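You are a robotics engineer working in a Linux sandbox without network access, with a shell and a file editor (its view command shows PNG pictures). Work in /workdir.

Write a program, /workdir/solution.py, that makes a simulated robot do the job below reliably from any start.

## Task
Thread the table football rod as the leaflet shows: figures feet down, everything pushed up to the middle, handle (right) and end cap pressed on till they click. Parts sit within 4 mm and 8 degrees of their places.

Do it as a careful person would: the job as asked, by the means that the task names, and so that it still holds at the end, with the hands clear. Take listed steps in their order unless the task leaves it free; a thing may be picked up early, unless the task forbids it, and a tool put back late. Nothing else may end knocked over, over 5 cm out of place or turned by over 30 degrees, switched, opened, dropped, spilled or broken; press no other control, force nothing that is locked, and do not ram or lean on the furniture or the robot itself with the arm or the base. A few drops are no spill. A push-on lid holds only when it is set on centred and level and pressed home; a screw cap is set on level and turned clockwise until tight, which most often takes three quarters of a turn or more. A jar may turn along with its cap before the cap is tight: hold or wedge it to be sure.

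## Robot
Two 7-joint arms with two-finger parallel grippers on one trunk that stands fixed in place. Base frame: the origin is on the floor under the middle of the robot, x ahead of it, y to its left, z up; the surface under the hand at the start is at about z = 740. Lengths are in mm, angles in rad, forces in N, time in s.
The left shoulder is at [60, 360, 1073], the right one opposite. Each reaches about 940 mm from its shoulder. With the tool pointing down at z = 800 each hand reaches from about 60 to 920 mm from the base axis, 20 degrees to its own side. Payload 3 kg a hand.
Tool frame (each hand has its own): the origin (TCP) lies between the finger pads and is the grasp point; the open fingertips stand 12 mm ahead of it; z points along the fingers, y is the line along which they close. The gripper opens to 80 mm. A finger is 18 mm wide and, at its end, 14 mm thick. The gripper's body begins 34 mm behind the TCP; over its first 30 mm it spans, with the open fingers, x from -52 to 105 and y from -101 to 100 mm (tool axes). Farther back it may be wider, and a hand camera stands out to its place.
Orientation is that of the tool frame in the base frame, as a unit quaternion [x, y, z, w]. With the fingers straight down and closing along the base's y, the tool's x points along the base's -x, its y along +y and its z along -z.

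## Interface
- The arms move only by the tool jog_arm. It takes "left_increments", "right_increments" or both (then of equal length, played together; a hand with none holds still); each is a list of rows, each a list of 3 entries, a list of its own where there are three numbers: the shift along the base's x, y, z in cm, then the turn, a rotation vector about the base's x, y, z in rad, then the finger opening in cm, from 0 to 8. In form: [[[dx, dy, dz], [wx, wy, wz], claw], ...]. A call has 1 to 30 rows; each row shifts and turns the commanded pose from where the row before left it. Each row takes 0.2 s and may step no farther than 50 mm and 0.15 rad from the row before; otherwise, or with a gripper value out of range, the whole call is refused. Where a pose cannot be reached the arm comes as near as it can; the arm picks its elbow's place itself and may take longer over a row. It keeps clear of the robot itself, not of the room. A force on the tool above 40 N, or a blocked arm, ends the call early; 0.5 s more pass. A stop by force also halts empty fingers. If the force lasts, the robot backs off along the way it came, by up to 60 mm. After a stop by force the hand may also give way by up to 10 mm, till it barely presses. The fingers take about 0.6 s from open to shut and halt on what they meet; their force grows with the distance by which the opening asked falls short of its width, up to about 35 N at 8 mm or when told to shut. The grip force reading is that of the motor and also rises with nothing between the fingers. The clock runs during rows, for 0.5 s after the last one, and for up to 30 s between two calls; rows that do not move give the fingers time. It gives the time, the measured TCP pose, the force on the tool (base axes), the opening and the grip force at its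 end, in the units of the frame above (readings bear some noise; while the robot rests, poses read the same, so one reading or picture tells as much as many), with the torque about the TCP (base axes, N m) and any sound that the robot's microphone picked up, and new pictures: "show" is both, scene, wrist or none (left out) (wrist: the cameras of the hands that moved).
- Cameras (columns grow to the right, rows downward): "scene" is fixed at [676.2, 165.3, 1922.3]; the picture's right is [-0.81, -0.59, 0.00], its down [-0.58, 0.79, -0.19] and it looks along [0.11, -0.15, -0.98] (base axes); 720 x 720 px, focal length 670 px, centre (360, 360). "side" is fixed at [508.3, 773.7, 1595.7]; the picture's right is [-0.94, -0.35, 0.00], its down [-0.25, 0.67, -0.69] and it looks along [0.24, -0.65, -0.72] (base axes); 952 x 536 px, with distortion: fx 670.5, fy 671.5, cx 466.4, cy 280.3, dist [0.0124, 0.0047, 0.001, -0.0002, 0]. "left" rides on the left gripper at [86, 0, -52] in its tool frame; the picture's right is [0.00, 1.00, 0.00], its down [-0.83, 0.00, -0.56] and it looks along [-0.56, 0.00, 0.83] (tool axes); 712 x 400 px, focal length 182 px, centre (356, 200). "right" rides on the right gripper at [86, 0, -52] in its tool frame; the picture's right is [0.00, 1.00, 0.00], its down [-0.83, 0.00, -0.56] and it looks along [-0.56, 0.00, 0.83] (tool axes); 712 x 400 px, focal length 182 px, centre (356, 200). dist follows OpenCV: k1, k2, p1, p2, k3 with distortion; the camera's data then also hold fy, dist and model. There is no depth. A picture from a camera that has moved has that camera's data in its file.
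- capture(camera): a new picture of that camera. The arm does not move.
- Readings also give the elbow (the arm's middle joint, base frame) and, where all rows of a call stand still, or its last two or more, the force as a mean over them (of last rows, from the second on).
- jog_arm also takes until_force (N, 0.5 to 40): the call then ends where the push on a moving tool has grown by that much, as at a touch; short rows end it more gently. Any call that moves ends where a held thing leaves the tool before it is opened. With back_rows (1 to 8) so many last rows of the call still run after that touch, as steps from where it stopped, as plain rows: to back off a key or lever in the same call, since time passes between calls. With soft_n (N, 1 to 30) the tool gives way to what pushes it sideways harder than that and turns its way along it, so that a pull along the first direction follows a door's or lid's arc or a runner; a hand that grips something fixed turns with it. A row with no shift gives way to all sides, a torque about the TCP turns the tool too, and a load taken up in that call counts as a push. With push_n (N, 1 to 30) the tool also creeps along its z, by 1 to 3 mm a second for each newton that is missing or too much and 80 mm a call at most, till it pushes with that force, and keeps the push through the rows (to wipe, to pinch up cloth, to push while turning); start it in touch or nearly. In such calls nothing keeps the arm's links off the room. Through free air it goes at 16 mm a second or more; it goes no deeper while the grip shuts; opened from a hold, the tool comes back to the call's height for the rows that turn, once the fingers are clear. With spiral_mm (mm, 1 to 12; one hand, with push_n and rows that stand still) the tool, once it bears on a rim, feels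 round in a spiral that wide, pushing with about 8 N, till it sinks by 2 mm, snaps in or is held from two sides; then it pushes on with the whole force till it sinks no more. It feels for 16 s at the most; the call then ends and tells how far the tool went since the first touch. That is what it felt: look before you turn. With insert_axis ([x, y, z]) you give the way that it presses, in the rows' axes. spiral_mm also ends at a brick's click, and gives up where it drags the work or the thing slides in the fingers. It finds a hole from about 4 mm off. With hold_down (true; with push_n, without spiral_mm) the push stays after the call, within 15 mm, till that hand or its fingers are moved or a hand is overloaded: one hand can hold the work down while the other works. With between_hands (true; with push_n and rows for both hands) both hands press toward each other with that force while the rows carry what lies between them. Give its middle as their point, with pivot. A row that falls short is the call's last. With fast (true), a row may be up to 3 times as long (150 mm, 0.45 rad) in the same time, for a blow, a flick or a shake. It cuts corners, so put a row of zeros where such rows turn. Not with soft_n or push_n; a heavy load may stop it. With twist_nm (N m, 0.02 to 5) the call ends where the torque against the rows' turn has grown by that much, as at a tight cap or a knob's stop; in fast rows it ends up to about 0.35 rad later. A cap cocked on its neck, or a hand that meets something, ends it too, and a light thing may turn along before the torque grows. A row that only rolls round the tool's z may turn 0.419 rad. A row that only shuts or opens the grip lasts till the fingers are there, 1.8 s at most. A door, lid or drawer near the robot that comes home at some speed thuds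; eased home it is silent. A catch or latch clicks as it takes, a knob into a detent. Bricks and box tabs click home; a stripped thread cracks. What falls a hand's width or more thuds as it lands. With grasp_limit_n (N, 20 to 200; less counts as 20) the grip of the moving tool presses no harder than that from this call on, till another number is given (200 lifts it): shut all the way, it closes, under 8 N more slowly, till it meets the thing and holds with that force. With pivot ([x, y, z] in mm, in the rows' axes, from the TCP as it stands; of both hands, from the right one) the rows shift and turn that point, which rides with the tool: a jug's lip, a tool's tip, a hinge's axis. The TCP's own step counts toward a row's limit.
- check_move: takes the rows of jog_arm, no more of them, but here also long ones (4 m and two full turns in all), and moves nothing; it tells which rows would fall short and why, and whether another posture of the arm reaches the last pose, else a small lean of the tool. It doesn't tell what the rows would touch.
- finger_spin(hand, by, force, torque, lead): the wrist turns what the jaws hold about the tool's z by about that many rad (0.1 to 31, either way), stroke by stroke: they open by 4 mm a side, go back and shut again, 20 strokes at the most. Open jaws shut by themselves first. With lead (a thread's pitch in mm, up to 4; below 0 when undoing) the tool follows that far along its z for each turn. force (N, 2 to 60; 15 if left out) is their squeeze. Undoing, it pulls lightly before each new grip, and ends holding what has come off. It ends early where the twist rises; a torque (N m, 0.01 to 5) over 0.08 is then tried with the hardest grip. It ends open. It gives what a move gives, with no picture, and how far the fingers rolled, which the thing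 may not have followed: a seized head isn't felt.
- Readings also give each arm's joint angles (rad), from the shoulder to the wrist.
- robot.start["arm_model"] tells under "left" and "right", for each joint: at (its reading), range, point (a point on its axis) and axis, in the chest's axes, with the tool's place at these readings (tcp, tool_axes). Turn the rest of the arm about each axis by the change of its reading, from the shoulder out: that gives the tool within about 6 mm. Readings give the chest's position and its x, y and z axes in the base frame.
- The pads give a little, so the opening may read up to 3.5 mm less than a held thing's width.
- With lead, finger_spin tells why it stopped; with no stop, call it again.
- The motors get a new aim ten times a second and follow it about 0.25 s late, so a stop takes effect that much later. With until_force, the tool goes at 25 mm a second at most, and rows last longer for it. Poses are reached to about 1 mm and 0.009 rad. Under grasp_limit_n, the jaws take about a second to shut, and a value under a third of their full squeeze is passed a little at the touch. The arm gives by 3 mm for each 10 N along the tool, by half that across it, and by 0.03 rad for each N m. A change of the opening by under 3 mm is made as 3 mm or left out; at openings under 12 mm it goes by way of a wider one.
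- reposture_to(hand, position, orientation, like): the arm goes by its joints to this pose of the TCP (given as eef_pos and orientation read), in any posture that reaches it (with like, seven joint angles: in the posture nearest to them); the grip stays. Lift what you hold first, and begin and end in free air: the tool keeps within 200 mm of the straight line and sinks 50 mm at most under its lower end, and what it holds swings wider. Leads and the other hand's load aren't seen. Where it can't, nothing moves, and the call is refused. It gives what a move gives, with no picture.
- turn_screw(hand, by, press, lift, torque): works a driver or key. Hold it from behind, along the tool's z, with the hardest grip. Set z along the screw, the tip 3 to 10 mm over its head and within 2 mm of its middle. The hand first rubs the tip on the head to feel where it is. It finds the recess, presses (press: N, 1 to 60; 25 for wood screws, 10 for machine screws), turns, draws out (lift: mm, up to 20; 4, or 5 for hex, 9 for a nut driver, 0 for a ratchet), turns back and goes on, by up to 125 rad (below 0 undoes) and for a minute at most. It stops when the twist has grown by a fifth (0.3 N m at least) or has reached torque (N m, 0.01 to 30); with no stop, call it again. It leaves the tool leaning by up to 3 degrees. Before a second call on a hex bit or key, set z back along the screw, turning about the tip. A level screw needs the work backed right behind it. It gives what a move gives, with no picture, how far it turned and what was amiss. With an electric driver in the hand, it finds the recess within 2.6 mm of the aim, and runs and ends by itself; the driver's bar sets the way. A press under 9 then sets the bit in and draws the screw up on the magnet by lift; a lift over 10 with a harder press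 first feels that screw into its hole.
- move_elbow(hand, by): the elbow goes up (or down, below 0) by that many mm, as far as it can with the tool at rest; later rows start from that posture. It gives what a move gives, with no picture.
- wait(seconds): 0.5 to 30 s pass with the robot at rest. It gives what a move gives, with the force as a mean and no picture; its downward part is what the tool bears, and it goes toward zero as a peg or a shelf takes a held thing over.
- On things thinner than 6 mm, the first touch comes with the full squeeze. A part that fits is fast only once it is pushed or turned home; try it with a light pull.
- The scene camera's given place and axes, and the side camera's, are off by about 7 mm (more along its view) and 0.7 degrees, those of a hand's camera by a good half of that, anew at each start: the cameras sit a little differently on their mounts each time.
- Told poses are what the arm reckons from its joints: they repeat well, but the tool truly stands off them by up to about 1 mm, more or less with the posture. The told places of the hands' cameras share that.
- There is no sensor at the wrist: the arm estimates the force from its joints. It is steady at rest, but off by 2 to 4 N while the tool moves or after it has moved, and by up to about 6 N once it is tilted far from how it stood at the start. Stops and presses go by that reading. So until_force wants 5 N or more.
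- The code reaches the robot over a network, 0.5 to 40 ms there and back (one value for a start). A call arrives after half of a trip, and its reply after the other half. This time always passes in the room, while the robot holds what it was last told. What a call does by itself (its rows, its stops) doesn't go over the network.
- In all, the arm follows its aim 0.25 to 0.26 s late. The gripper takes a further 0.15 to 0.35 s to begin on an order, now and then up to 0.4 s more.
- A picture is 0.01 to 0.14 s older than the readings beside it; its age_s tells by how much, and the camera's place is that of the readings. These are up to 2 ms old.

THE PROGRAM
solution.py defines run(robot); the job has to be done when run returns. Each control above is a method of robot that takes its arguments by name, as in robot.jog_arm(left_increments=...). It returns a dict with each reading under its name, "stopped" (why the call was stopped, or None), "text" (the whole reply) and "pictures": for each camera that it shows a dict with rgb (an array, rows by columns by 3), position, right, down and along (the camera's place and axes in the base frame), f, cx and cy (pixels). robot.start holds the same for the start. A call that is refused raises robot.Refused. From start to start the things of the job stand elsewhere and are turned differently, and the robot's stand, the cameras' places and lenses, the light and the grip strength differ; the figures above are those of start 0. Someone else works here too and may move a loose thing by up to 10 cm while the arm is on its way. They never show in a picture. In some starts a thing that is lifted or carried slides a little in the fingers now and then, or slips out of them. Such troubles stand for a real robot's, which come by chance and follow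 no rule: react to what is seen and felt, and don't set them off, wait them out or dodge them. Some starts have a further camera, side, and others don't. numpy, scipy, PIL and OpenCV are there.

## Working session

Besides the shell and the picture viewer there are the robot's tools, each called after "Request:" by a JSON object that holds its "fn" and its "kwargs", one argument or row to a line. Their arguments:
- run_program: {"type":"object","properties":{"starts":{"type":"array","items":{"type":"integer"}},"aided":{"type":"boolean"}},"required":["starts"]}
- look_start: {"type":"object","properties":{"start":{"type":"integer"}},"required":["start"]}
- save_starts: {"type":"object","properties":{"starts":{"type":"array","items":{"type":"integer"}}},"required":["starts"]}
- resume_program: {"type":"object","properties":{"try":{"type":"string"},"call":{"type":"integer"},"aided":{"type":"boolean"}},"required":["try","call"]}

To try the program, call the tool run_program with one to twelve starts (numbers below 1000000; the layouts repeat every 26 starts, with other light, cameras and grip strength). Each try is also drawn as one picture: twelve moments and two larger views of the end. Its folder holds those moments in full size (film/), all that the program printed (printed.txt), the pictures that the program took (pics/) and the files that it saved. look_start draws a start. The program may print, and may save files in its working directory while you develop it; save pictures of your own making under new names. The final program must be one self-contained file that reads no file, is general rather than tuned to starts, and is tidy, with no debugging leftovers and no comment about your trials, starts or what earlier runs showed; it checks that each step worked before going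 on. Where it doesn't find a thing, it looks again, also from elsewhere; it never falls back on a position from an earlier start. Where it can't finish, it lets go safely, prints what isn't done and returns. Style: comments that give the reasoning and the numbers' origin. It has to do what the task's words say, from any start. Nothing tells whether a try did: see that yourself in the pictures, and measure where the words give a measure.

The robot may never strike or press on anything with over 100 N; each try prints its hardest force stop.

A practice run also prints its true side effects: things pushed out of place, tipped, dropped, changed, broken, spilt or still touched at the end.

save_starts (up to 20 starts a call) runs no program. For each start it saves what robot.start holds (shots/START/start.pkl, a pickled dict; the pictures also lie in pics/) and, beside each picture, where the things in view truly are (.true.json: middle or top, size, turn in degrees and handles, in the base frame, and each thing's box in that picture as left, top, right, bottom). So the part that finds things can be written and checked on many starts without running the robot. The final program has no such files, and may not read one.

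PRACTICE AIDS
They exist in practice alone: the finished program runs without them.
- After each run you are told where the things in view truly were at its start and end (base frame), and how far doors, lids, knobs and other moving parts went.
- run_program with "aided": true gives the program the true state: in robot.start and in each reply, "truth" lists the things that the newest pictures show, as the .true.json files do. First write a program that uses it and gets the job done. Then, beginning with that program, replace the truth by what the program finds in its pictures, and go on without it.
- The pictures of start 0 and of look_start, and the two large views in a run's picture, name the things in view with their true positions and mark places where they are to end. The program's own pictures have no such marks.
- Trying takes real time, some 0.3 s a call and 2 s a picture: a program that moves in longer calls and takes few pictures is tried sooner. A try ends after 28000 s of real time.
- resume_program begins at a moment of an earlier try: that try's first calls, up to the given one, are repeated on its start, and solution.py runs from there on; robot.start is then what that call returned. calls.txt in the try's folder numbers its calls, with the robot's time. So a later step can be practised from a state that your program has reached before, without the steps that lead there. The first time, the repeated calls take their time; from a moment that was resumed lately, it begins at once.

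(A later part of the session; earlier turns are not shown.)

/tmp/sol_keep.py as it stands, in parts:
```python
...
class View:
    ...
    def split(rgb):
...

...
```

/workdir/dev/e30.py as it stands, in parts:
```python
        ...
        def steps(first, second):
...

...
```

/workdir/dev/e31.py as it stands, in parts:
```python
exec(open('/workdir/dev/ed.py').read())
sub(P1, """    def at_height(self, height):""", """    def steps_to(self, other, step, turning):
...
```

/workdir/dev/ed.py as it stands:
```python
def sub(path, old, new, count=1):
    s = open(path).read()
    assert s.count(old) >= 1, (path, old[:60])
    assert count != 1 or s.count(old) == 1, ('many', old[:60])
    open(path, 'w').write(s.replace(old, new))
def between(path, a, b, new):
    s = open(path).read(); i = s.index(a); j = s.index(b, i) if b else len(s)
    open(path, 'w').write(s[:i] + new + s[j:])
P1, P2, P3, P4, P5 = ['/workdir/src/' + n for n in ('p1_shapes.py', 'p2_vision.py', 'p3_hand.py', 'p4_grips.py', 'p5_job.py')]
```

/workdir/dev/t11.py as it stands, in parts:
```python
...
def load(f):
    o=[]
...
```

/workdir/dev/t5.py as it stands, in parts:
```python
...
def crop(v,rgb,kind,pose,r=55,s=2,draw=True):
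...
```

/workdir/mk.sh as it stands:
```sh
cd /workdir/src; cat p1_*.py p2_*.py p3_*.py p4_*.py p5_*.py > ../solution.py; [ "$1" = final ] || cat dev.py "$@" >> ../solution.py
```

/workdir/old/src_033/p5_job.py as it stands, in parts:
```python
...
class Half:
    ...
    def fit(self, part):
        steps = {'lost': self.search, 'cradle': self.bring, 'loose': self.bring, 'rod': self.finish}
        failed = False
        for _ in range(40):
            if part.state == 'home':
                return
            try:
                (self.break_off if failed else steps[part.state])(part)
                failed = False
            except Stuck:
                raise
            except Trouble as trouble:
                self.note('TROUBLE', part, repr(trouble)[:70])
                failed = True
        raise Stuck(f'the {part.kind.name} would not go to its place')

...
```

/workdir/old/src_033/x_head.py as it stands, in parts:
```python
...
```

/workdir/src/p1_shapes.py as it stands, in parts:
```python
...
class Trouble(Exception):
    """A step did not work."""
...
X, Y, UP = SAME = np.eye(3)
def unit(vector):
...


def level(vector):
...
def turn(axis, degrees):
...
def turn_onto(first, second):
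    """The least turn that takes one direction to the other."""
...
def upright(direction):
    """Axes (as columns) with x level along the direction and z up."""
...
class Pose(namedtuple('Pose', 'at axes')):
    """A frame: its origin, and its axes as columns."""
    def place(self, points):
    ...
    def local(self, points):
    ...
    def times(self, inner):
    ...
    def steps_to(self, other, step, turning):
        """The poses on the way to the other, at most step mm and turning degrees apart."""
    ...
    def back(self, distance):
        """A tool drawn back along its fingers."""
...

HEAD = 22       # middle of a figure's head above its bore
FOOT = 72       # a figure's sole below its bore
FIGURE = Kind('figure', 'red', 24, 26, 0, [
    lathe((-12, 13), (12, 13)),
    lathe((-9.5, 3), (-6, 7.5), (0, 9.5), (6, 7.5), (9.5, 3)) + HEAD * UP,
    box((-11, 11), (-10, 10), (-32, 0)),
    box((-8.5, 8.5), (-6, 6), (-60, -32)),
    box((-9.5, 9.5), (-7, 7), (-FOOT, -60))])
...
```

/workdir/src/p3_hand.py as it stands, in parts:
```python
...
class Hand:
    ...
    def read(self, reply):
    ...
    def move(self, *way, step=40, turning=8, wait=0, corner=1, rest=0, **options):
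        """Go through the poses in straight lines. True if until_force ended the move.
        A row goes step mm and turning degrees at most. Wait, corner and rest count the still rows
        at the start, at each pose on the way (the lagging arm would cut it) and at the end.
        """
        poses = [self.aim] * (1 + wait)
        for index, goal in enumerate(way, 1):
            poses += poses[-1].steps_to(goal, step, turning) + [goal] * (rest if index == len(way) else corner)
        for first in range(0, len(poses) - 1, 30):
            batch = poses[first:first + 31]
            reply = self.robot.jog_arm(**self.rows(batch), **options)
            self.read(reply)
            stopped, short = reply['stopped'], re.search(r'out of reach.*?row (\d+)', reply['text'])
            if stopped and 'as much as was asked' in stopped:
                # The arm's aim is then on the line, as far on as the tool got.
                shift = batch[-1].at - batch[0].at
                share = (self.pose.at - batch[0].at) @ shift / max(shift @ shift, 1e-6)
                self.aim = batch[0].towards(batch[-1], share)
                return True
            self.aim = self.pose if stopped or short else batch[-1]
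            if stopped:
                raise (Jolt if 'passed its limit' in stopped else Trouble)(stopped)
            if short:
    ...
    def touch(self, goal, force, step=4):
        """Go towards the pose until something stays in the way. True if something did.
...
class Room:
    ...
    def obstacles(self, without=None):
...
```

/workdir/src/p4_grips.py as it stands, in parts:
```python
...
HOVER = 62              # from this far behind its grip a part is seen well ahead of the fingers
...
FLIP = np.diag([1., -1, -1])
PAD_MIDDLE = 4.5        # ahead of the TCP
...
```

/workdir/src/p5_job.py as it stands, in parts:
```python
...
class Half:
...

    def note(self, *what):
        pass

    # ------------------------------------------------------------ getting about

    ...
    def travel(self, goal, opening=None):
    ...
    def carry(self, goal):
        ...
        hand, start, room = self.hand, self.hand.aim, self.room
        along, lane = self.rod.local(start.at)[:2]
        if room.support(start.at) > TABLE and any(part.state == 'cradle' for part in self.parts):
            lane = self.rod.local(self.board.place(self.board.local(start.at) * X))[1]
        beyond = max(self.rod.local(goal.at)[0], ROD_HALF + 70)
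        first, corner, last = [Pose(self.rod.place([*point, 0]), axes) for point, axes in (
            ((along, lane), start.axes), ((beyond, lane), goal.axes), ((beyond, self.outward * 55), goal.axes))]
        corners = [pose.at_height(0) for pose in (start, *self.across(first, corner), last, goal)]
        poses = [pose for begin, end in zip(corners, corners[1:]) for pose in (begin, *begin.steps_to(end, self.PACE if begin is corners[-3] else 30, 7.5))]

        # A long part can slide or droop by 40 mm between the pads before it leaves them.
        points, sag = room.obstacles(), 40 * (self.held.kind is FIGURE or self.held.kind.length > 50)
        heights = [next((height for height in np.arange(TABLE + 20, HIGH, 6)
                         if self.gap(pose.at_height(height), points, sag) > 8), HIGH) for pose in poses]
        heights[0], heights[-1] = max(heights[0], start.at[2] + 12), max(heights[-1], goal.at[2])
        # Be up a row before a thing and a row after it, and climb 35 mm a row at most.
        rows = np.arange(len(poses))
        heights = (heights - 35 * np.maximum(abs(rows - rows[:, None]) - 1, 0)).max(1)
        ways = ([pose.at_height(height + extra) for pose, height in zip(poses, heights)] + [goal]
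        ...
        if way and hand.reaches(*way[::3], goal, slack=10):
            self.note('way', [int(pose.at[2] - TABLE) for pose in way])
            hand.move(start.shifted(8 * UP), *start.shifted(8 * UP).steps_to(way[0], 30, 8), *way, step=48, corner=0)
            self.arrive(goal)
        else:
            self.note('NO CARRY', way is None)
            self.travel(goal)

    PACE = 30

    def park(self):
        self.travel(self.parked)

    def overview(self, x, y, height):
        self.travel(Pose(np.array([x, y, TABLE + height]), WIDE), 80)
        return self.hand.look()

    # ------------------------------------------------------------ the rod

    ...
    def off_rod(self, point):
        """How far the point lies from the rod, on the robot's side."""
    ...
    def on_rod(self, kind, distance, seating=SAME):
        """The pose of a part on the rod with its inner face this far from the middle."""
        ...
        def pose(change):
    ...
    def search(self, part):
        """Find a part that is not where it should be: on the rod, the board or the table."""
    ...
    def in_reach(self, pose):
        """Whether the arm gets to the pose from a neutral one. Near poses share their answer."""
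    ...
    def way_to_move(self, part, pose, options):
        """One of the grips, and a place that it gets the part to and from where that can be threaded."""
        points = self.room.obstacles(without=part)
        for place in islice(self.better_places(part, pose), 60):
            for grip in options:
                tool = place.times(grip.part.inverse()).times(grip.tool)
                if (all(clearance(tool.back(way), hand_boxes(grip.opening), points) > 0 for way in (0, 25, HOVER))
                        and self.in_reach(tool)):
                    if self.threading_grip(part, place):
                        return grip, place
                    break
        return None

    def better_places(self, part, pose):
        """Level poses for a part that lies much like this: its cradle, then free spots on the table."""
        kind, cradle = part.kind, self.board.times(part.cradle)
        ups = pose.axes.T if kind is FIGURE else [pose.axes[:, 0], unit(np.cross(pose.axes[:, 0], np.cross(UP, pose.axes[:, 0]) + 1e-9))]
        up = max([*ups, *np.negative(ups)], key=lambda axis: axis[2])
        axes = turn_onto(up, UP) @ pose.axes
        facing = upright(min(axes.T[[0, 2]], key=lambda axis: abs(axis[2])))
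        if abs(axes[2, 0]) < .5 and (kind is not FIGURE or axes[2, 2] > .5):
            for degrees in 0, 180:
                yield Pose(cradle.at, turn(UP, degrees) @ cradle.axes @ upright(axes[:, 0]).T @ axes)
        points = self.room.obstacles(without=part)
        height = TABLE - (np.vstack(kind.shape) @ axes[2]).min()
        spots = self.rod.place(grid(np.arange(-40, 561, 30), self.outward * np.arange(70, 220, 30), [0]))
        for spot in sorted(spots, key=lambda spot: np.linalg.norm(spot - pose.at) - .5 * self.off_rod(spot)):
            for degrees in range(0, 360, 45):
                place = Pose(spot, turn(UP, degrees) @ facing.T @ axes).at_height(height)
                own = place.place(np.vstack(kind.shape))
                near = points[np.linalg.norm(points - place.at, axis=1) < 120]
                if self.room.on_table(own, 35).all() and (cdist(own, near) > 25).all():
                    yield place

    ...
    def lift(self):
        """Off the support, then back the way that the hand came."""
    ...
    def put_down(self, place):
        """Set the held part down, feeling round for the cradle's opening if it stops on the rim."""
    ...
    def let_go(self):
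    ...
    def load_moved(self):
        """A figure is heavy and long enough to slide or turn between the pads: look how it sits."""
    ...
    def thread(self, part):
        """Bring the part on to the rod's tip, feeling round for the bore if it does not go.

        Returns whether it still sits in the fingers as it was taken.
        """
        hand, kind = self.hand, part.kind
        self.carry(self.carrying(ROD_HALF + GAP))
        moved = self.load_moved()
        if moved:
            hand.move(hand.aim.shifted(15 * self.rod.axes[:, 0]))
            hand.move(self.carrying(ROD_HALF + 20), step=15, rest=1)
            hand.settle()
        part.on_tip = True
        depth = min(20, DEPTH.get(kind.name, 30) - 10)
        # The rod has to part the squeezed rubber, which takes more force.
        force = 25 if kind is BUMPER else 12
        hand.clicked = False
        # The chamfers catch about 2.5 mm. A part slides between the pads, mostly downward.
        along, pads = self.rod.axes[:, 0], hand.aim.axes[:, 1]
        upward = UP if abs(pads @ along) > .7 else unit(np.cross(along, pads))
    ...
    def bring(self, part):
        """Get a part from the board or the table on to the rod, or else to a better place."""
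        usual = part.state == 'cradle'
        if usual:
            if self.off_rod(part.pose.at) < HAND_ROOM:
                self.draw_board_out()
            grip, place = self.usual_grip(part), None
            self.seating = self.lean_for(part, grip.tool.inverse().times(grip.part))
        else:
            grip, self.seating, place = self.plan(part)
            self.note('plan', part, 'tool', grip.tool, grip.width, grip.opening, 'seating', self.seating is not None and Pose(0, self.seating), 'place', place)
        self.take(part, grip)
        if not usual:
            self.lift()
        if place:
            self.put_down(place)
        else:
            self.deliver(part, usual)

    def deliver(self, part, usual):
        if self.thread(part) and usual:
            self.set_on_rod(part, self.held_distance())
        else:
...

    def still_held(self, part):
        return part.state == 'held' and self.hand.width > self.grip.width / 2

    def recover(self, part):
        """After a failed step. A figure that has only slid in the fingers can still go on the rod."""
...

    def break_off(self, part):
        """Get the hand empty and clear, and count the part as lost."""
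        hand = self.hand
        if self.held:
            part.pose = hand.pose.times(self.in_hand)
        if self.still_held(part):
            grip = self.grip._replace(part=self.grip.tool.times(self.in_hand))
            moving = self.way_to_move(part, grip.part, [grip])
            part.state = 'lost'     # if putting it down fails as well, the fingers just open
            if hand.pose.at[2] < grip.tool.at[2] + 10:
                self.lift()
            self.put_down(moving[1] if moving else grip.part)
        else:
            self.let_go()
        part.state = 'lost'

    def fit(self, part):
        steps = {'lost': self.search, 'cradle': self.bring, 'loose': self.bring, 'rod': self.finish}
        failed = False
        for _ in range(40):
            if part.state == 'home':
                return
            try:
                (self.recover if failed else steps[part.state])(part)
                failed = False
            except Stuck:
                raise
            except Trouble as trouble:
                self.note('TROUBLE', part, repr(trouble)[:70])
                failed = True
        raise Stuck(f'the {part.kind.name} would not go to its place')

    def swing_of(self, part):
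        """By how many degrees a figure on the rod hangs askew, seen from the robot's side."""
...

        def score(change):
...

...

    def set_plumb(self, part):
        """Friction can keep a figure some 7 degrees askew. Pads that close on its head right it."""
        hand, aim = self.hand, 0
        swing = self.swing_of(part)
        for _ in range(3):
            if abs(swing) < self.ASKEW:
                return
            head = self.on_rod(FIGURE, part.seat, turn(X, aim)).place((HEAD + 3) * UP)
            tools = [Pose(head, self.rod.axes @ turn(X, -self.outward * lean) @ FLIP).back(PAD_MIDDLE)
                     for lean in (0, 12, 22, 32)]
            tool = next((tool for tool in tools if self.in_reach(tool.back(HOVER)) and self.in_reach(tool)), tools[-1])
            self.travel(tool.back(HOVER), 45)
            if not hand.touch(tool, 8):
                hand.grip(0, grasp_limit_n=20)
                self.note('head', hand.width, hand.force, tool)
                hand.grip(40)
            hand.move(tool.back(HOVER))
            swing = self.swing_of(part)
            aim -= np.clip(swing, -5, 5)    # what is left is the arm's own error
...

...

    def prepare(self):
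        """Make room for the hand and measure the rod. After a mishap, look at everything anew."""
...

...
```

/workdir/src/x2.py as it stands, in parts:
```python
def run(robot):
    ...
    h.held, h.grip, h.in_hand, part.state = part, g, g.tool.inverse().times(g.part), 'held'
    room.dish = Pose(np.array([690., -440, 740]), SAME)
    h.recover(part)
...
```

Request:
{"fn": "resume_program", "kwargs": {
  "try": "036_start312",
  "call": 53,
  "aided": true
}}

```text
start 312: the program crashed; ended at 87 s after 10 calls; force stops 1, the hardest at 51 N; side effects: none; picture: runs/039_start312/film.png
truly, at the start (base frame, mm): football figure middle [748.0, -18.0, 800.0], turned -89.0 degrees; spacer tube middle [672.0, -64.0, 759.0], turned -89.0 degrees; football figure middle [748.0, -78.0, 800.0], turned -89.0 degrees; nylon washer middle [749.0, -133.0, 763.0], turned -89.0 degrees; buffer spring middle [673.0, -179.0, 758.0], turned -89.0 degrees; nylon washer middle [749.0, -180.0, 763.0], turned -89.0 degrees; rubber bumper middle [674.0, -247.0, 762.0], turned -89.0 degrees; rod bearing middle [675.0, -309.0, 765.0], turned -89.0 degrees; football figure middle [687.0, 94.0, 800.0], turned -107.0 degrees; spacer tube middle [628.0, 159.0, 759.0], turned -107.0 degrees; football figure middle [705.0, 151.0, 800.0], turned -107.0 degrees; nylon washer middle [721.0, 203.0, 763.0], turned -107.0 degrees; buffer spring middle [662.0, 269.0, 758.0], turned -107.0 degrees; nylon washer middle [735.0, 248.0, 763.0], turned -107.0 degrees; rubber bumper middle [683.0, 334.0, 762.0], turned -107.0 degrees; rod bearing middle [701.0, 393.0, 765.0], turned -107.0 degrees
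truly, at the end (base frame, mm): football figure middle [783.0, -286.0, 751.0], turned -50.0 degrees; spacer tube middle [612.0, -62.0, 759.0], turned -91.0 degrees; football figure middle [687.0, -78.0, 800.0], turned -91.0 degrees; nylon washer middle [687.0, -133.0, 763.0], turned -91.0 degrees; buffer spring middle [610.0, -177.0, 759.0], turned -91.0 degrees; nylon washer middle [686.0, -180.0, 763.0], turned -91.0 degrees; rubber bumper middle [609.0, -245.0, 762.0], turned -91.0 degrees; rod bearing middle [608.0, -307.0, 765.0], turned -91.0 degrees; football figure middle [687.0, 94.0, 800.0], turned -107.0 degrees; spacer tube middle [628.0, 159.0, 759.0], turned -107.0 degrees; football figure middle [705.0, 151.0, 800.0], turned -107.0 degrees; nylon washer middle [721.0, 203.0, 763.0], turned -107.0 degrees; buffer spring middle [662.0, 269.0, 758.0], turned -107.0 degrees; nylon washer middle [735.0, 248.0, 763.0], turned -107.0 degrees; rubber bumper middle [683.0, 334.0, 762.0], turned -107.0 degrees; rod bearing middle [701.0, 393.0, 765.0], turned -107.0 degrees
Traceback (most recent call last):
  File "solution.py", line 1836, in run
    h.recover(part)
    ~~~~~~~~~^^^^^^
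  File "solution.py", line 1636, in recover
    self.deliver(part, False)
    ~~~~~~~~~~~~^^^^^^^^^^^^^
  File "solution.py", line 1542, in deliver
    self.leave_on_tip(part)
    ~~~~~~~~~~~~~~~~~^^^^^^
  File "solution.py", line 1550, in leave_on_tip
    hand.move(self.first_stage(part.kind, self.in_hand, self.seating)[1], step=2, rest=1, soft_n=5)
    ~~~~~~~~~^^^^^^^^^^^^^^^^^^^^^^^^^^^^^^^^^^^^^^^^^^^^^^^^^^^^^^^^^^^^^^^^^^^^^^^^^^^^^^^^^^^^^^
  File "solution.py", line 616, in move
    raise (Jolt if 'passed its limit' in stopped else Trouble)(stopped)
<run_path>.Trouble: stopped in row 9 (right hand): the held thing left the tool; the commanded pose is now the measured one
```

```bash
cd /workdir && sed 's/ \+/ /g' runs/039_start312/notes.txt | grep -v " pic " | cut -c1-170 | head -30
```

```text
[3 0] r held [ -4.4 -0. -22.1] 9.62 16.90
[4 0] r way [152, 152, 152, 152, 159, 194, 194, 194, 194, 159, 152, 152, 152, 152, 141]
[6 79] r held [0.5 0. 1.4] 0.75 16.90
[7 81] r thread figure 0 0 16.03 [ 1.6 -5. -1.3]
[8 82] r in hand [-4.4 0. 26.1] [-4.1 -0.6 25. ]
[9 84] r tip figure 15.72 [ 4.3 -12.1 -1.9]
[10 87] !! leave_on_tip deliver stopped in row 9 (right hand): the held thing left the tool; the comma thud
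```

```bash
cd /workdir && grep -H " held \[" runs/0[23]*/notes.txt | awk -F'held' '{split($2,a,/[][ ]+/); if (a[4]+0 < -5 || a[4]+0>5 || a[5]+0>5) print}' | sed 's/runs.//; s/.notes.txt//; s/ \+/ /g' | cut -c1-100 | tail -24; cat > solution.py <<'E'
from PIL import Image
def run(robot):
    s = robot.start
    print(s['right_eef_pos'], s['right_orientation'], s['right_gripper_width'], s['right_contact_force'])
    o = robot.capture(camera='right')
    print([(t['name'], t['centre'], t['yaw'], t['tilt']) for t in o['truth'] if 'figure' in t['name']][:1])
    Image.fromarray(o['pictures']['right']['rgb']).crop((236, 130, 476, 370)).resize((480, 480), Image.LANCZOS).save('one.png')
E
```

```text
023_start205:[88 117] r held [ -0. -3. -13.5] 14.00 21.10
028_start220:[70 112] r held [-1.1 -0. 4.2] 9.25 26.40
031_start306:[94 134] r held [ -3.2 -0. -36.2] 3.00 14.00
033_start141:[561 625] l held [-6.3 -0. 3.4] 26.25 26.20
033_start143:[712 885] l held [-8.7 -0. 10.1] 35.25 25.50
036_start317:[94 133] r held [ -1.4 0. -11.3] 3.38 25.20
036_start323:[54 77] r held [-0.2 -0. -6.1] 0.00 25.20
038_start312:[3 0] r held [ -4.6 0. -21.8] 10.75 16.90
039_start312:[3 0] r held [ -4.4 -0. -22.1] 9.62 16.90
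```

Request:
{"fn": "resume_program", "kwargs": {
  "try": "039_start312",
  "call": 60,
  "aided": true
}}

```text
start 312: the program ran to its end; ended at 81 s after 1 calls; force stops 1, the hardest at 51 N; side effects: rod right player is still touched; picture: runs/040_start312/film.png
truly, at the start (base frame, mm): football figure middle [748.0, -18.0, 800.0], turned -89.0 degrees; spacer tube middle [672.0, -64.0, 759.0], turned -89.0 degrees; football figure middle [748.0, -78.0, 800.0], turned -89.0 degrees; nylon washer middle [749.0, -133.0, 763.0], turned -89.0 degrees; buffer spring middle [673.0, -179.0, 758.0], turned -89.0 degrees; nylon washer middle [749.0, -180.0, 763.0], turned -89.0 degrees; rubber bumper middle [674.0, -247.0, 762.0], turned -89.0 degrees; rod bearing middle [675.0, -309.0, 765.0], turned -89.0 degrees; football figure middle [687.0, 94.0, 800.0], turned -107.0 degrees; spacer tube middle [628.0, 159.0, 759.0], turned -107.0 degrees; football figure middle [705.0, 151.0, 800.0], turned -107.0 degrees; nylon washer middle [721.0, 203.0, 763.0], turned -107.0 degrees; buffer spring middle [662.0, 269.0, 758.0], turned -107.0 degrees; nylon washer middle [735.0, 248.0, 763.0], turned -107.0 degrees; rubber bumper middle [683.0, 334.0, 762.0], turned -107.0 degrees; rod bearing middle [701.0, 393.0, 765.0], turned -107.0 degrees
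truly, at the end (base frame, mm): football figure middle [821.0, -328.0, 838.0], turned -86.0 degrees; spacer tube middle [613.0, -62.0, 759.0], turned -91.0 degrees; football figure middle [687.0, -78.0, 800.0], turned -91.0 degrees; nylon washer middle [687.0, -133.0, 763.0], turned -91.0 degrees; buffer spring middle [610.0, -177.0, 759.0], turned -91.0 degrees; nylon washer middle [686.0, -180.0, 763.0], turned -91.0 degrees; rubber bumper middle [609.0, -245.0, 762.0], turned -91.0 degrees; rod bearing middle [608.0, -307.0, 765.0], turned -91.0 degrees; football figure middle [687.0, 94.0, 800.0], turned -107.0 degrees; spacer tube middle [628.0, 159.0, 759.0], turned -107.0 degrees; football figure middle [705.0, 151.0, 800.0], turned -107.0 degrees; nylon washer middle [721.0, 203.0, 763.0], turned -107.0 degrees; buffer spring middle [662.0, 269.0, 758.0], turned -107.0 degrees; nylon washer middle [735.0, 248.0, 763.0], turned -107.0 degrees; rubber bumper middle [683.0, 334.0, 762.0], turned -107.0 degrees; rod bearing middle [701.0, 393.0, 765.0], turned -107.0 degrees
[819.6, -316.0, 879.7] [-0.703, 0.706, -0.061, -0.059] 16.7 [1.6, -5.0, -1.3]
[('football figure', [821.0, -328.0, 838.0], -86.0, 14)]
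```

Request:
{"fn": "resume_program", "kwargs": {
  "try": "038_start312",
  "call": 65,
  "aided": true
}}

```text
start 312: the program ran to its end; ended at 82 s after 1 calls; force stops 1, the hardest at 51 N; side effects: rod right player is still touched; picture: runs/041_start312/film.png
truly, at the start (base frame, mm): football figure middle [748.0, -18.0, 800.0], turned -89.0 degrees; spacer tube middle [672.0, -64.0, 759.0], turned -89.0 degrees; football figure middle [748.0, -78.0, 800.0], turned -89.0 degrees; nylon washer middle [749.0, -133.0, 763.0], turned -89.0 degrees; buffer spring middle [673.0, -179.0, 758.0], turned -89.0 degrees; nylon washer middle [749.0, -180.0, 763.0], turned -89.0 degrees; rubber bumper middle [674.0, -247.0, 762.0], turned -89.0 degrees; rod bearing middle [675.0, -309.0, 765.0], turned -89.0 degrees; football figure middle [687.0, 94.0, 800.0], turned -107.0 degrees; spacer tube middle [628.0, 159.0, 759.0], turned -107.0 degrees; football figure middle [705.0, 151.0, 800.0], turned -107.0 degrees; nylon washer middle [721.0, 203.0, 763.0], turned -107.0 degrees; buffer spring middle [662.0, 269.0, 758.0], turned -107.0 degrees; nylon washer middle [735.0, 248.0, 763.0], turned -107.0 degrees; rubber bumper middle [683.0, 334.0, 762.0], turned -107.0 degrees; rod bearing middle [701.0, 393.0, 765.0], turned -107.0 degrees
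truly, at the end (base frame, mm): football figure middle [692.0, -17.0, 813.0], turned -88.0 degrees; spacer tube middle [611.0, -62.0, 759.0], turned -91.0 degrees; football figure middle [687.0, -78.0, 800.0], turned -91.0 degrees; nylon washer middle [687.0, -133.0, 763.0], turned -91.0 degrees; buffer spring middle [610.0, -177.0, 759.0], turned -91.0 degrees; nylon washer middle [686.0, -180.0, 763.0], turned -91.0 degrees; rubber bumper middle [609.0, -245.0, 762.0], turned -91.0 degrees; rod bearing middle [608.0, -307.0, 766.0], turned -91.0 degrees; football figure middle [687.0, 94.0, 800.0], turned -107.0 degrees; spacer tube middle [628.0, 159.0, 759.0], turned -107.0 degrees; football figure middle [705.0, 151.0, 800.0], turned -107.0 degrees; nylon washer middle [721.0, 203.0, 763.0], turned -107.0 degrees; buffer spring middle [662.0, 269.0, 758.0], turned -107.0 degrees; nylon washer middle [735.0, 248.0, 763.0], turned -107.0 degrees; rubber bumper middle [683.0, 334.0, 762.0], turned -107.0 degrees; rod bearing middle [701.0, 393.0, 765.0], turned -107.0 degrees
[691.6, -15.7, 856.1] [-0.694, 0.713, -0.065, -0.071] 16.9 [-2.0, 0.1, 0.9]
[('football figure', [692.0, -17.0, 813.0], -88.0, 1)]
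```

```bash
cd /workdir && python3 - <<'E'
exec(open('dev/ed.py').read())
sub(P5, '''        if place:
            self.put_down(place)
        else:
            self.deliver(part, usual)

    def deliver(self, part, usual):
        if self.thread(part) and usual:
''', '''        if place:
            self.put_down(place)
        elif self.thread(part) and usual:
''')
between(P5, "    def still_held(", "    def fit(", '''    def break_off(self, part):
        """After a failed step: get the hand empty and clear, and count the part as lost."""
        hand = self.hand
        if self.held:
            part.pose = hand.pose.times(self.in_hand)
        if part.state == 'held' and hand.width > self.grip.width / 3:
            part.state = 'lost'     # if putting it down fails as well, the fingers just open
            self.load_moved()
            grip = self.grip._replace(part=self.grip.tool.times(self.in_hand))
            moving = self.way_to_move(part, Pose(part.pose.at, grip.part.axes), [grip])
            if hand.pose.at[2] < grip.tool.at[2] + 10:
                self.lift()
            self.put_down(moving[1] if moving else grip.part)
        else:
            self.let_go()
        part.state = 'lost'

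''')
sub(P5, "(self.recover if failed else steps[part.state])(part)", "(self.break_off if failed else steps[part.state])(part)")
sub(P5, '''        moved = self.load_moved()
        if moved:
''', '''        moved = self.load_moved()
        if moved:
            if self.in_hand.local(PAD_MIDDLE * UP)[2] > FIGURE.width / 2:
                raise Trouble('the figure hangs by its round head, and would swing and jam')
''')
between(P5, "    def better_places(", "        points = self.room.obstacles(without=part)\n        height", '''    def better_places(self, part, pose):
        """Level poses for a part that lies much like this: its cradle, then free spots on the table."""
        kind, cradle, bore = part.kind, self.board.times(part.cradle), pose.axes[:, 0]
        ups = pose.axes.T if kind is FIGURE else [bore, unit(UP - bore[2] * bore + 1e-9)]
        up = max([*ups, *np.negative(ups)], key=lambda axis: axis[2])
        axes = turn_onto(up, UP) @ pose.axes
        facing = upright(min(axes.T[[0, 2]], key=lambda axis: abs(axis[2])))
        # A figure's socket is too tight to be hit, and it would topple off the rim.
        if abs(axes[2, 0]) < .5 and kind is not FIGURE:
            for degrees in 0, 180:
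                yield Pose(cradle.at, turn(UP, degrees) @ cradle.axes @ upright(axes[:, 0]).T @ axes)
''')
sub(P5, "np.linalg.norm(spot - pose.at) - .5 * self.off_rod(spot)", "np.linalg.norm(level(spot - pose.at)) - 1.5 * self.off_rod(spot)")
sub('src/x2.py', "h.recover(part)", "h.break_off(part)")
sub('src/x2.py', "[690., -440, 740]", "[740., -445, 740]")
E
sh mk.sh x_head.py x2.py; python3 dev/mock.py 3 24 2>&1 | cut -c1-150
```

```text
r 7 bearing mode 0 at [362.9  -6.9] yaw 123 STUCK 1.7s 0
l 3 washer mode 1 at [531.   30.6] yaw 141 head 60 pitch -22 w 31 op 47 dz 13.5 direct [ 0.2 -0.9 -0.3] 6.9s 18
r 0 figure mode 1 at [327.2 -25.5] yaw 99 STUCK 1.9s 0
l 8 cap mode 0 at [414.2  30.5] yaw 100 head 80 pitch 24 w 23.3 op 39 dz 7.4 direct [ 0.  -0.4 -0.9] 0.6s 4
r 5 washer mode 1 at [423.6 134.4] yaw 79 head -45 pitch -12 w 31 op 47 dz 12.1 direct [-0.   1.  -0.2] 3.2s 8
l 8 cap mode 2 at [498.7 -22.4] yaw 92 STUCK 8.2s 69
r 8 handle mode 0 at [266.9  -1.3] yaw 91 STUCK 10.5s 0
l 4 spring mode 0 at [513.2   5.6] yaw 97 head 83 pitch -0 w 21 op 37 dz 11.4 direct [ 0.  0. -1.] 0.5s 4
r 5 washer mode 1 at [412.1 113.9] yaw 85 head -60 pitch -12 w 31 op 47 dz 12.1 direct [-0.   1.  -0.2] 0.8s 2
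l 8 cap mode 1 at [218.4  49.7] yaw -110 head 0 pitch 24 w 23.3 op 39 dz 17.2 direct [ 0.2 -0.9 -0.3] 4.8s 10
r 7 bearing mode 1 at [491.9 -15.8] yaw -3 head 120 pitch -22 w 35 op 51 dz 16.2 direct [-0.   0.9 -0.4] 5.6s 19
l 1 tube mode 0 at [242.6  79.8] yaw 92 STUCK 12.2s 0
r 4 spring mode 0 at [206.7  92.5] yaw 87 head 3 pitch -0 w 40 op 56 dz 4.5 place [ 609.  -139.5  758.5] 2.7s 11
l 6 bumper mode 0 at [329.4 195.6] yaw -54 head 54 pitch -0 w 29 op 45 dz 4.5 direct [ 0.  0. -1.] 0.4s 4
r 6 bumper mode 0 at [363.5 -24.8] yaw 84 STUCK 1.3s 0
l 7 bearing mode 0 at [478.8  18.5] yaw -57 head 57 pitch -0 w 35 op 51 dz 4.5 direct [ 0.  0. -1.] 0.6s 4
r 7 bearing mode 0 at [394.3  35.8] yaw 97 head -97 pitch 24 w 35 op 51 dz 9.5 direct [ 0.   0.4 -0.9] 0.7s 4
l 2 figure mode 2 at [350.4  55.3] yaw 105 STUCK 3.7s 0
r 0 figure mode 1 at [461.1 203.2] yaw 88 head 2 pitch -0 w 22 op 38 dz 2.3 direct [ 0. -0. -1.] 0.3s 4
l 2 figure mode 1 at [488.1  13.9] yaw 85 head 5 pitch -0 w 22 op 38 dz 2.3 direct [ 0.  0. -1.] 0.3s 4
r 1 tube mode 0 at [439.3  33.2] yaw 96 head -96 pitch -0 w 21 op 37 dz 4.5 direct [ 0.  0. -1.] 0.7s 4
l 2 figure mode 1 at [466.5  89.4] yaw -20 head -70 pitch -0 w 22 op 38 dz 2.3 direct [-0.  0. -1.] 0.3s 4
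r 4 spring mode 1 at [432.4  97.8] yaw 84 head 0 pitch -22 w 21 op 37 dz 15.2 direct [-0.   0.9 -0.4] 1.1s 4
l 7 bearing mode 0 at [332.9  46.3] yaw 72 head -4 pitch 12 w 40.92674640656054 op 57 dz 4.4 place [609.  499.5 765.5] 2.3s 11
```

Request:
{"fn": "resume_program", "kwargs": {
  "try": "036_start312",
  "call": 53,
  "aided": true
}}

```text
start 312: the program ran to its end; ended at 143 s after 58 calls; force stops 1, the hardest at 51 N; side effects: none; picture: runs/042_start312/film.png
truly, at the start (base frame, mm): football figure middle [748.0, -18.0, 800.0], turned -89.0 degrees; spacer tube middle [672.0, -64.0, 759.0], turned -89.0 degrees; football figure middle [748.0, -78.0, 800.0], turned -89.0 degrees; nylon washer middle [749.0, -133.0, 763.0], turned -89.0 degrees; buffer spring middle [673.0, -179.0, 758.0], turned -89.0 degrees; nylon washer middle [749.0, -180.0, 763.0], turned -89.0 degrees; rubber bumper middle [674.0, -247.0, 762.0], turned -89.0 degrees; rod bearing middle [675.0, -309.0, 765.0], turned -89.0 degrees; football figure middle [687.0, 94.0, 800.0], turned -107.0 degrees; spacer tube middle [628.0, 159.0, 759.0], turned -107.0 degrees; football figure middle [705.0, 151.0, 800.0], turned -107.0 degrees; nylon washer middle [721.0, 203.0, 763.0], turned -107.0 degrees; buffer spring middle [662.0, 269.0, 758.0], turned -107.0 degrees; nylon washer middle [735.0, 248.0, 763.0], turned -107.0 degrees; rubber bumper middle [683.0, 334.0, 762.0], turned -107.0 degrees; rod bearing middle [701.0, 393.0, 765.0], turned -107.0 degrees
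truly, at the end (base frame, mm): football figure middle [820.0, -131.0, 834.0], turned 90.0 degrees; spacer tube middle [610.0, -62.0, 759.0], turned -91.0 degrees; football figure middle [687.0, -78.0, 800.0], turned -91.0 degrees; nylon washer middle [687.0, -133.0, 763.0], turned -91.0 degrees; buffer spring middle [610.0, -177.0, 759.0], turned -91.0 degrees; nylon washer middle [686.0, -180.0, 763.0], turned -91.0 degrees; rubber bumper middle [609.0, -245.0, 762.0], turned -91.0 degrees; rod bearing middle [608.0, -307.0, 765.0], turned -91.0 degrees; football figure middle [687.0, 94.0, 800.0], turned -107.0 degrees; spacer tube middle [628.0, 159.0, 759.0], turned -107.0 degrees; football figure middle [705.0, 151.0, 800.0], turned -107.0 degrees; nylon washer middle [721.0, 203.0, 763.0], turned -107.0 degrees; buffer spring middle [662.0, 269.0, 758.0], turned -107.0 degrees; nylon washer middle [735.0, 248.0, 763.0], turned -107.0 degrees; rubber bumper middle [683.0, 334.0, 762.0], turned -107.0 degrees; rod bearing middle [701.0, 393.0, 765.0], turned -107.0 degrees
home
```

```bash
cd /workdir && sed 's/ \+/ /g' runs/042_start312/notes.txt | grep -v " pic " | cut -c1-170 | head -30
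```

```text
[3 0] r held [ -4.2 -0. -22. ] 9.62 16.90
[17 90] r survey_board rod [820.1 79.8 854.8] 0.04 board [ 647.2 -167.3] -1.77
[17 90] r sighting figure [ 624.9 -387.4 812. ] x[ -5 100 0] z[ 0 0 100] 1.69
[21 93] TRUTH [([628.0, -389.0, 792.0], 92.0, 0)]
[25 95] TRUTH [([628.0, -389.0, 792.0], 92.0, 0)]
[29 98] TRUTH [([628.0, -389.0, 792.0], 92.0, 0)]
[29 98] r close figure [ 628.4 -389. 810.5] x[ 0 100 0] z[ 0 0 100] 1.46 [np.True_, np.True_, np.True_]
[29 98] r plan figure tool [ 628.4 -389. 815. ] x[ 0 -100 0] z[ 0 0 -100] 26 42.00 seating 0 x[-100 0 0] z[ 0 0 100] place None
[32 108] r locate figure [0.1 0.2 0. ] 0.25 0.53
[35 112] r closed figure 25.60 26
[38 115] r way [128, 128, 128, 128, 128, 128, 135, 170, 170, 170, 135, 128, 128, 128, 119]
[40 119] r held [-0.1 0. -0.1] 0.00 25.60
[41 121] r thread figure 0 0 19.04 [-3.1 1.2 0.1]
[42 122] r in hand [0.1 0. 4.4] [-1.5 -0.1 3.4]
[43 124] r tip figure 0.96 [0.1 0.9 0.3]
[47 128] r seen figure 314.46 3.50 -2.00 0.73
[52 135] r closed figure 25.60 26
[58 143] r seen figure 141.62 -0.75 3.50 0.62
```

```bash
cd /workdir && grep -H "plumb\|head" runs/036_start314/notes.txt runs/036_start321/notes.txt | sed 's/runs.036_start//; s/.notes.txt//; s/ \+/ /g' | cut -c1-70; python3 - <<'E'
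import pickle, numpy as np, glob, re
rows=[]
for run in sorted(glob.glob('/workdir/runs/033*')):
    L=[]
    with open(run+'/log.pkl','rb') as f:
        while True:
            try: L.append(pickle.load(f))
            except EOFError: break
    notes={int(m[1]):(m[2],float(m[3].split()[-1])) for m in re.finditer(r'\[(\d+) \d+\] (\w) plumb \[(.*?)\]',open(run+'/notes.txt').read())}
    for d in L:
        if d['tag']=='swing_of' and d['n'] in notes:
            side,sw=notes[d['n']]; o=1 if side=='l' else -1
            y=d['p'][1]-o*48
            t=min((t for t in d['truth'] if 'figure' in t['name']),key=lambda t:abs(t['centre'][1]-y))
            rows.append((run[-3:],side,round(abs(y-80)),sw,t['tilt'],t['centre'][0]))
for s in 'rl':
    for near in (True,False):
        print(s,'first' if near else 'second',[(r[3],r[4],int(r[5])-820) for r in rows if r[1]==s and (r[2]<120)==near])
E
```

```text
314:[218 300] r plumb [-0.8 1.5] 0.89
314:[221 302] r plumb [-0.9 -1.5] 0.81
314:[447 610] l plumb [-0.6 -0.8] 0.84
314:[450 611] l plumb [-1.9 -3. ] 0.77
321:[221 312] r plumb [-1.1 -0.2] 0.81
321:[224 314] r plumb [-3.3 6.2] 0.76
321:[230 324] r head 16.90 [-1.6 0.5 2.4] [ 819.8 -130.3 884.2] x[ 0 -
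321:[235 330] r plumb [-3. 7.] 0.74
321:[241 340] r head 16.80 [-1.9 -2.1 1.2] [ 821.9 -130.3 884.1] x[ 0 
321:[246 346] r plumb [-2.7 -3.5] 0.74
321:[469 658] l plumb [-2.1 -0.2] 0.84
321:[472 660] l plumb [-2.6 -5.2] 0.76
321:[478 670] l head 16.80 [-0.1 -0.6 1.7] [819.9 290.5 884.4] x[ 0 10
321:[483 676] l plumb [-2.3 0.2] 0.77
r first [(1.0, 1, 0), (-1.0, 0, 0), (2.8, 0, 0), (3.0, 0, 0), (-4.8, 7, -2), (2.0, 0, 0), (-1.5, 0, 0), (-2.5, 0, 0), (2.5, 0, 0), (-1.5, 3, -1), (2.0, 0, 0), (2.0, 0, 0), (0.2, 1, 0), (0.0, 0, 0)]
r second [(2.5, 0, 0), (3.2, 0, 0), (0.5, 3, -1), (0.0, 1, 0), (1.0, 0, 0), (-0.8, 1, 0), (2.2, 0, 0), (0.5, 0, 0), (7.5, 1, 0), (2.8, 1, 0), (-0.2, 2, -1)]
l first [(1.5, 0, 0), (-2.0, 0, 0), (1.5, 0, 0), (-0.2, 0, 0), (1.0, 0, 0), (-4.2, 0, 0), (-4.8, 2, 1), (-1.0, 3, -1), (-3.5, 0, 0), (1.5, 2, -1), (-3.8, 1, 0), (3.2, 5, -2), (-2.5, 0, 0), (-1.0, 2, 0), (1.5, 0, 0), (0.8, 1, 0)]
l second [(-0.2, 1, 0), (-1.2, 0, 0), (0.8, 2, 0), (-0.8, 2, -1), (-3.5, 0, 0), (-3.0, 0, 0), (0.2, 2, -1), (-5.8, 5, 2), (-2.0, 0, 0), (0.5, 2, -1)]
```

```bash
cd /workdir && python3 - <<'E'
import glob,re,numpy as np
from collections import Counter
for kind in 'handle','cap':
    out=[]
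    for f in sorted(glob.glob('/workdir/runs/03[136]*/notes.txt')+glob.glob('/workdir/runs/02*/notes.txt')):
        L=[l for l in open(f) if f' press {kind} ' in l]
        if not L: continue
        m=[re.search(r'press \w+ (\d+) (\S+) \[(.*?)\] (\w+)',l) for l in L]
        out.append((int(m[-1][1]), m[-1][4], max(round(abs(float(x[3].split()[1]))) for x in m), round(float(m[-1][2]),1)))
    print(kind,len(out),sorted(Counter((o[0],o[1]) for o in out).items()),'max force',sorted(o[2] for o in out)[-6:],'seat err',min(o[3] for o in out),max(o[3] for o in out))
W=[float(m) for f in glob.glob('/workdir/runs/03*/notes.txt') for m in re.findall(r' head (\S+) ',open(f).read())]
print('head',min(W),max(W),len(W))
E
awk 'length>110{print FILENAME": "FNR": "length}' src/p*.py | wc -l
```

```text
handle 36 [((10, 'True'), 10), ((14, 'True'), 25), ((17, 'True'), 1)] max force [25, 26, 26, 26, 27, 28] seat err -3.4 5.4
cap 38 [((10, 'True'), 18), ((14, 'True'), 18), ((24, 'False'), 1), ((24, 'True'), 1)] max force [24, 24, 25, 25, 29, 30] seat err -6.2 1.6
head 16.4 18.4 43
26
```

```bash
cd /workdir && cp -r src old/src_042 && python3 - <<'E'
import re
exec(open('dev/ed.py').read())
between(P5, "    def swing_of(", "    def prepare(", '''    def set_plumb(self, part):
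        """Friction can keep a figure some 7 degrees askew. Pads that close on its head right it."""
        hand, head = self.hand, self.on_rod(FIGURE, part.seat).place((HEAD + 3) * UP)
        tools = [Pose(head, self.rod.axes @ turn(X, -self.outward * lean) @ FLIP).back(PAD_MIDDLE)
                 for lean in (0, 12, 22, 32)]
        tool = next((t for t in tools if self.in_reach(t.back(HOVER)) and self.in_reach(t)), tools[-1])
        for opening in 45, 70:
            self.travel(tool.back(HOVER), opening)
            if not hand.touch(tool, 8):
                hand.grip(0, grasp_limit_n=20)
            pinched = -5 < hand.width - HEAD_WIDTH < 1
            hand.grip(opening)
            hand.move(tool.back(HOVER))
            if pinched:
                return
        raise Trouble('a figure does not hang feet down')

''')
sub(P1, "HEAD = 22       # middle of a figure's head above its bore\n", "HEAD = 22       # middle of a figure's head above its bore\nHEAD_WIDTH = 19\n")
s = open(P5).read()
s = s.replace("    def note(self, *what):\n        pass\n\n", "")
s = re.sub(r"^ *self\.note\(.*\n", "", s, flags=re.M)
s = s.replace("    PACE = 30\n\n", "")
s = s.replace("""        poses = [pose for begin, end in zip(corners, corners[1:]) for pose in (begin, *begin.steps_to(end, self.PACE if begin is corners[-3] else 30, 7.5))]
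""", """        poses = [pose for begin, end in zip(corners, corners[1:])
                 for pose in (begin, *begin.steps_to(end, 30, 7.5))]
""")
open(P5, 'w').write(s)
sub(P3, '''            reply = self.robot.jog_arm(**self.rows(batch), **options)
''', '''            try:
                reply = self.robot.jog_arm(**self.rows(batch), **options)
            except self.robot.Refused as refusal:
                raise Trouble(f'a move was refused: {refusal}') from refusal
''')
E
awk 'length>110{print FILENAME":"FNR": "$0}' src/p*.py
```

```text
src/p1_shapes.py:108:         return np.linalg.norm(self.at - other.at) < distance and degrees_between(self.axes, other.axes) < degrees
src/p2_vision.py:258:     areas = [np.median([view.cover(kind.shape, guess, kind.colour)[1] for guess in guesses]) for view in views]
src/p3_hand.py:58:             poses += poses[-1].steps_to(goal, step, turning) + [goal] * (rest if index == len(way) else corner)
src/p3_hand.py:200:         points += [getattr(self, name).place(cloud) for name, cloud in self.clouds.items() if getattr(self, name)]
src/p3_hand.py:223:         over = any((abs(half.board.local(point)[:2]) < BOARD_HALF).all() for half in self.halves if half.board)
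src/p4_grips.py:29:         places = [(0 * UP, front, 26, 0), (-22 * UP, front, 20, 15), (-25 * UP, bore, 22, 0), (-46 * UP, bore, 17, 25)]
src/p4_grips.py:34:         places = [(along * X, *across, kind.width, abs(along - kind.hold) / 4) for along in (-35, -15, 0, 15, 35)]
src/p5_job.py:38:             gaps += [clearance(tool.times(self.in_hand).shifted(-drop * UP), load, points) for drop in {0, sag}]
src/p5_job.py:71:             for height in [*np.arange(high, low - 1, -30), *np.arange(max(high + 15, TABLE + 130), HIGH + 1, 20)]:
src/p5_job.py:120:             ((along, lane), start.axes), ((beyond, lane), goal.axes), ((beyond, self.outward * 55), goal.axes))]
src/p5_job.py:137:             hand.move(start.shifted(8 * UP), *start.shifted(8 * UP).steps_to(way[0], 30, 8), *way, step=48, corner=0)
src/p5_job.py:169:             if self.off_rod(pose.at) > 0 and self.room.support(pose.at) == TABLE and looks_right(view, BALL, pose):
src/p5_job.py:267:         edge = Pose(np.array([0, self.outward * (BOARD_HALF[1] + PAD), TIPS - 5.5]), downward(self.outward * Y))
src/p5_job.py:322:             views = [above, *filter(None, [self.look_down_on(kind, middle, 35, aside) for aside in (80, -80)])]
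src/p5_job.py:365:         distances = np.arange(max(part.seat - 2, near - 90), min(near + 60, ROD_HALF - min(kind.length / 2, 15)), 2)
src/p5_job.py:387:         for along, aside, height in (470, 130, 230), (200, 120, 260), (500, 50, 260), (0, 150, 260), (-300, 150, 300):
src/p5_job.py:453:                                if grip and self.in_reach(grip.tool) and self.in_reach(grip.tool.back(HOVER))), 5))
src/p5_job.py:465:                 if (all(clearance(tool.back(way), hand_boxes(grip.opening), points) > 0 for way in (0, 25, HOVER))
src/p5_job.py:486:         for spot in sorted(spots, key=lambda spot: np.linalg.norm(level(spot - pose.at)) - 1.5 * self.off_rod(spot)):
src/p5_job.py:511:         grip = grip._replace(tool=tool.at_height(max(tool.at[2], grip.tool.at[2])), part=change.times(grip.part))
src/p5_job.py:665:                 hand.move(self.first_stage(part.kind, self.in_hand, self.seating)[1], step=2, rest=1, soft_n=5)
src/p5_job.py:739:         if (errors < ((15, 15) if part.kind is FIGURE else (2.5, 4.5))).all() and (self.hand.clicked or not closed):
```

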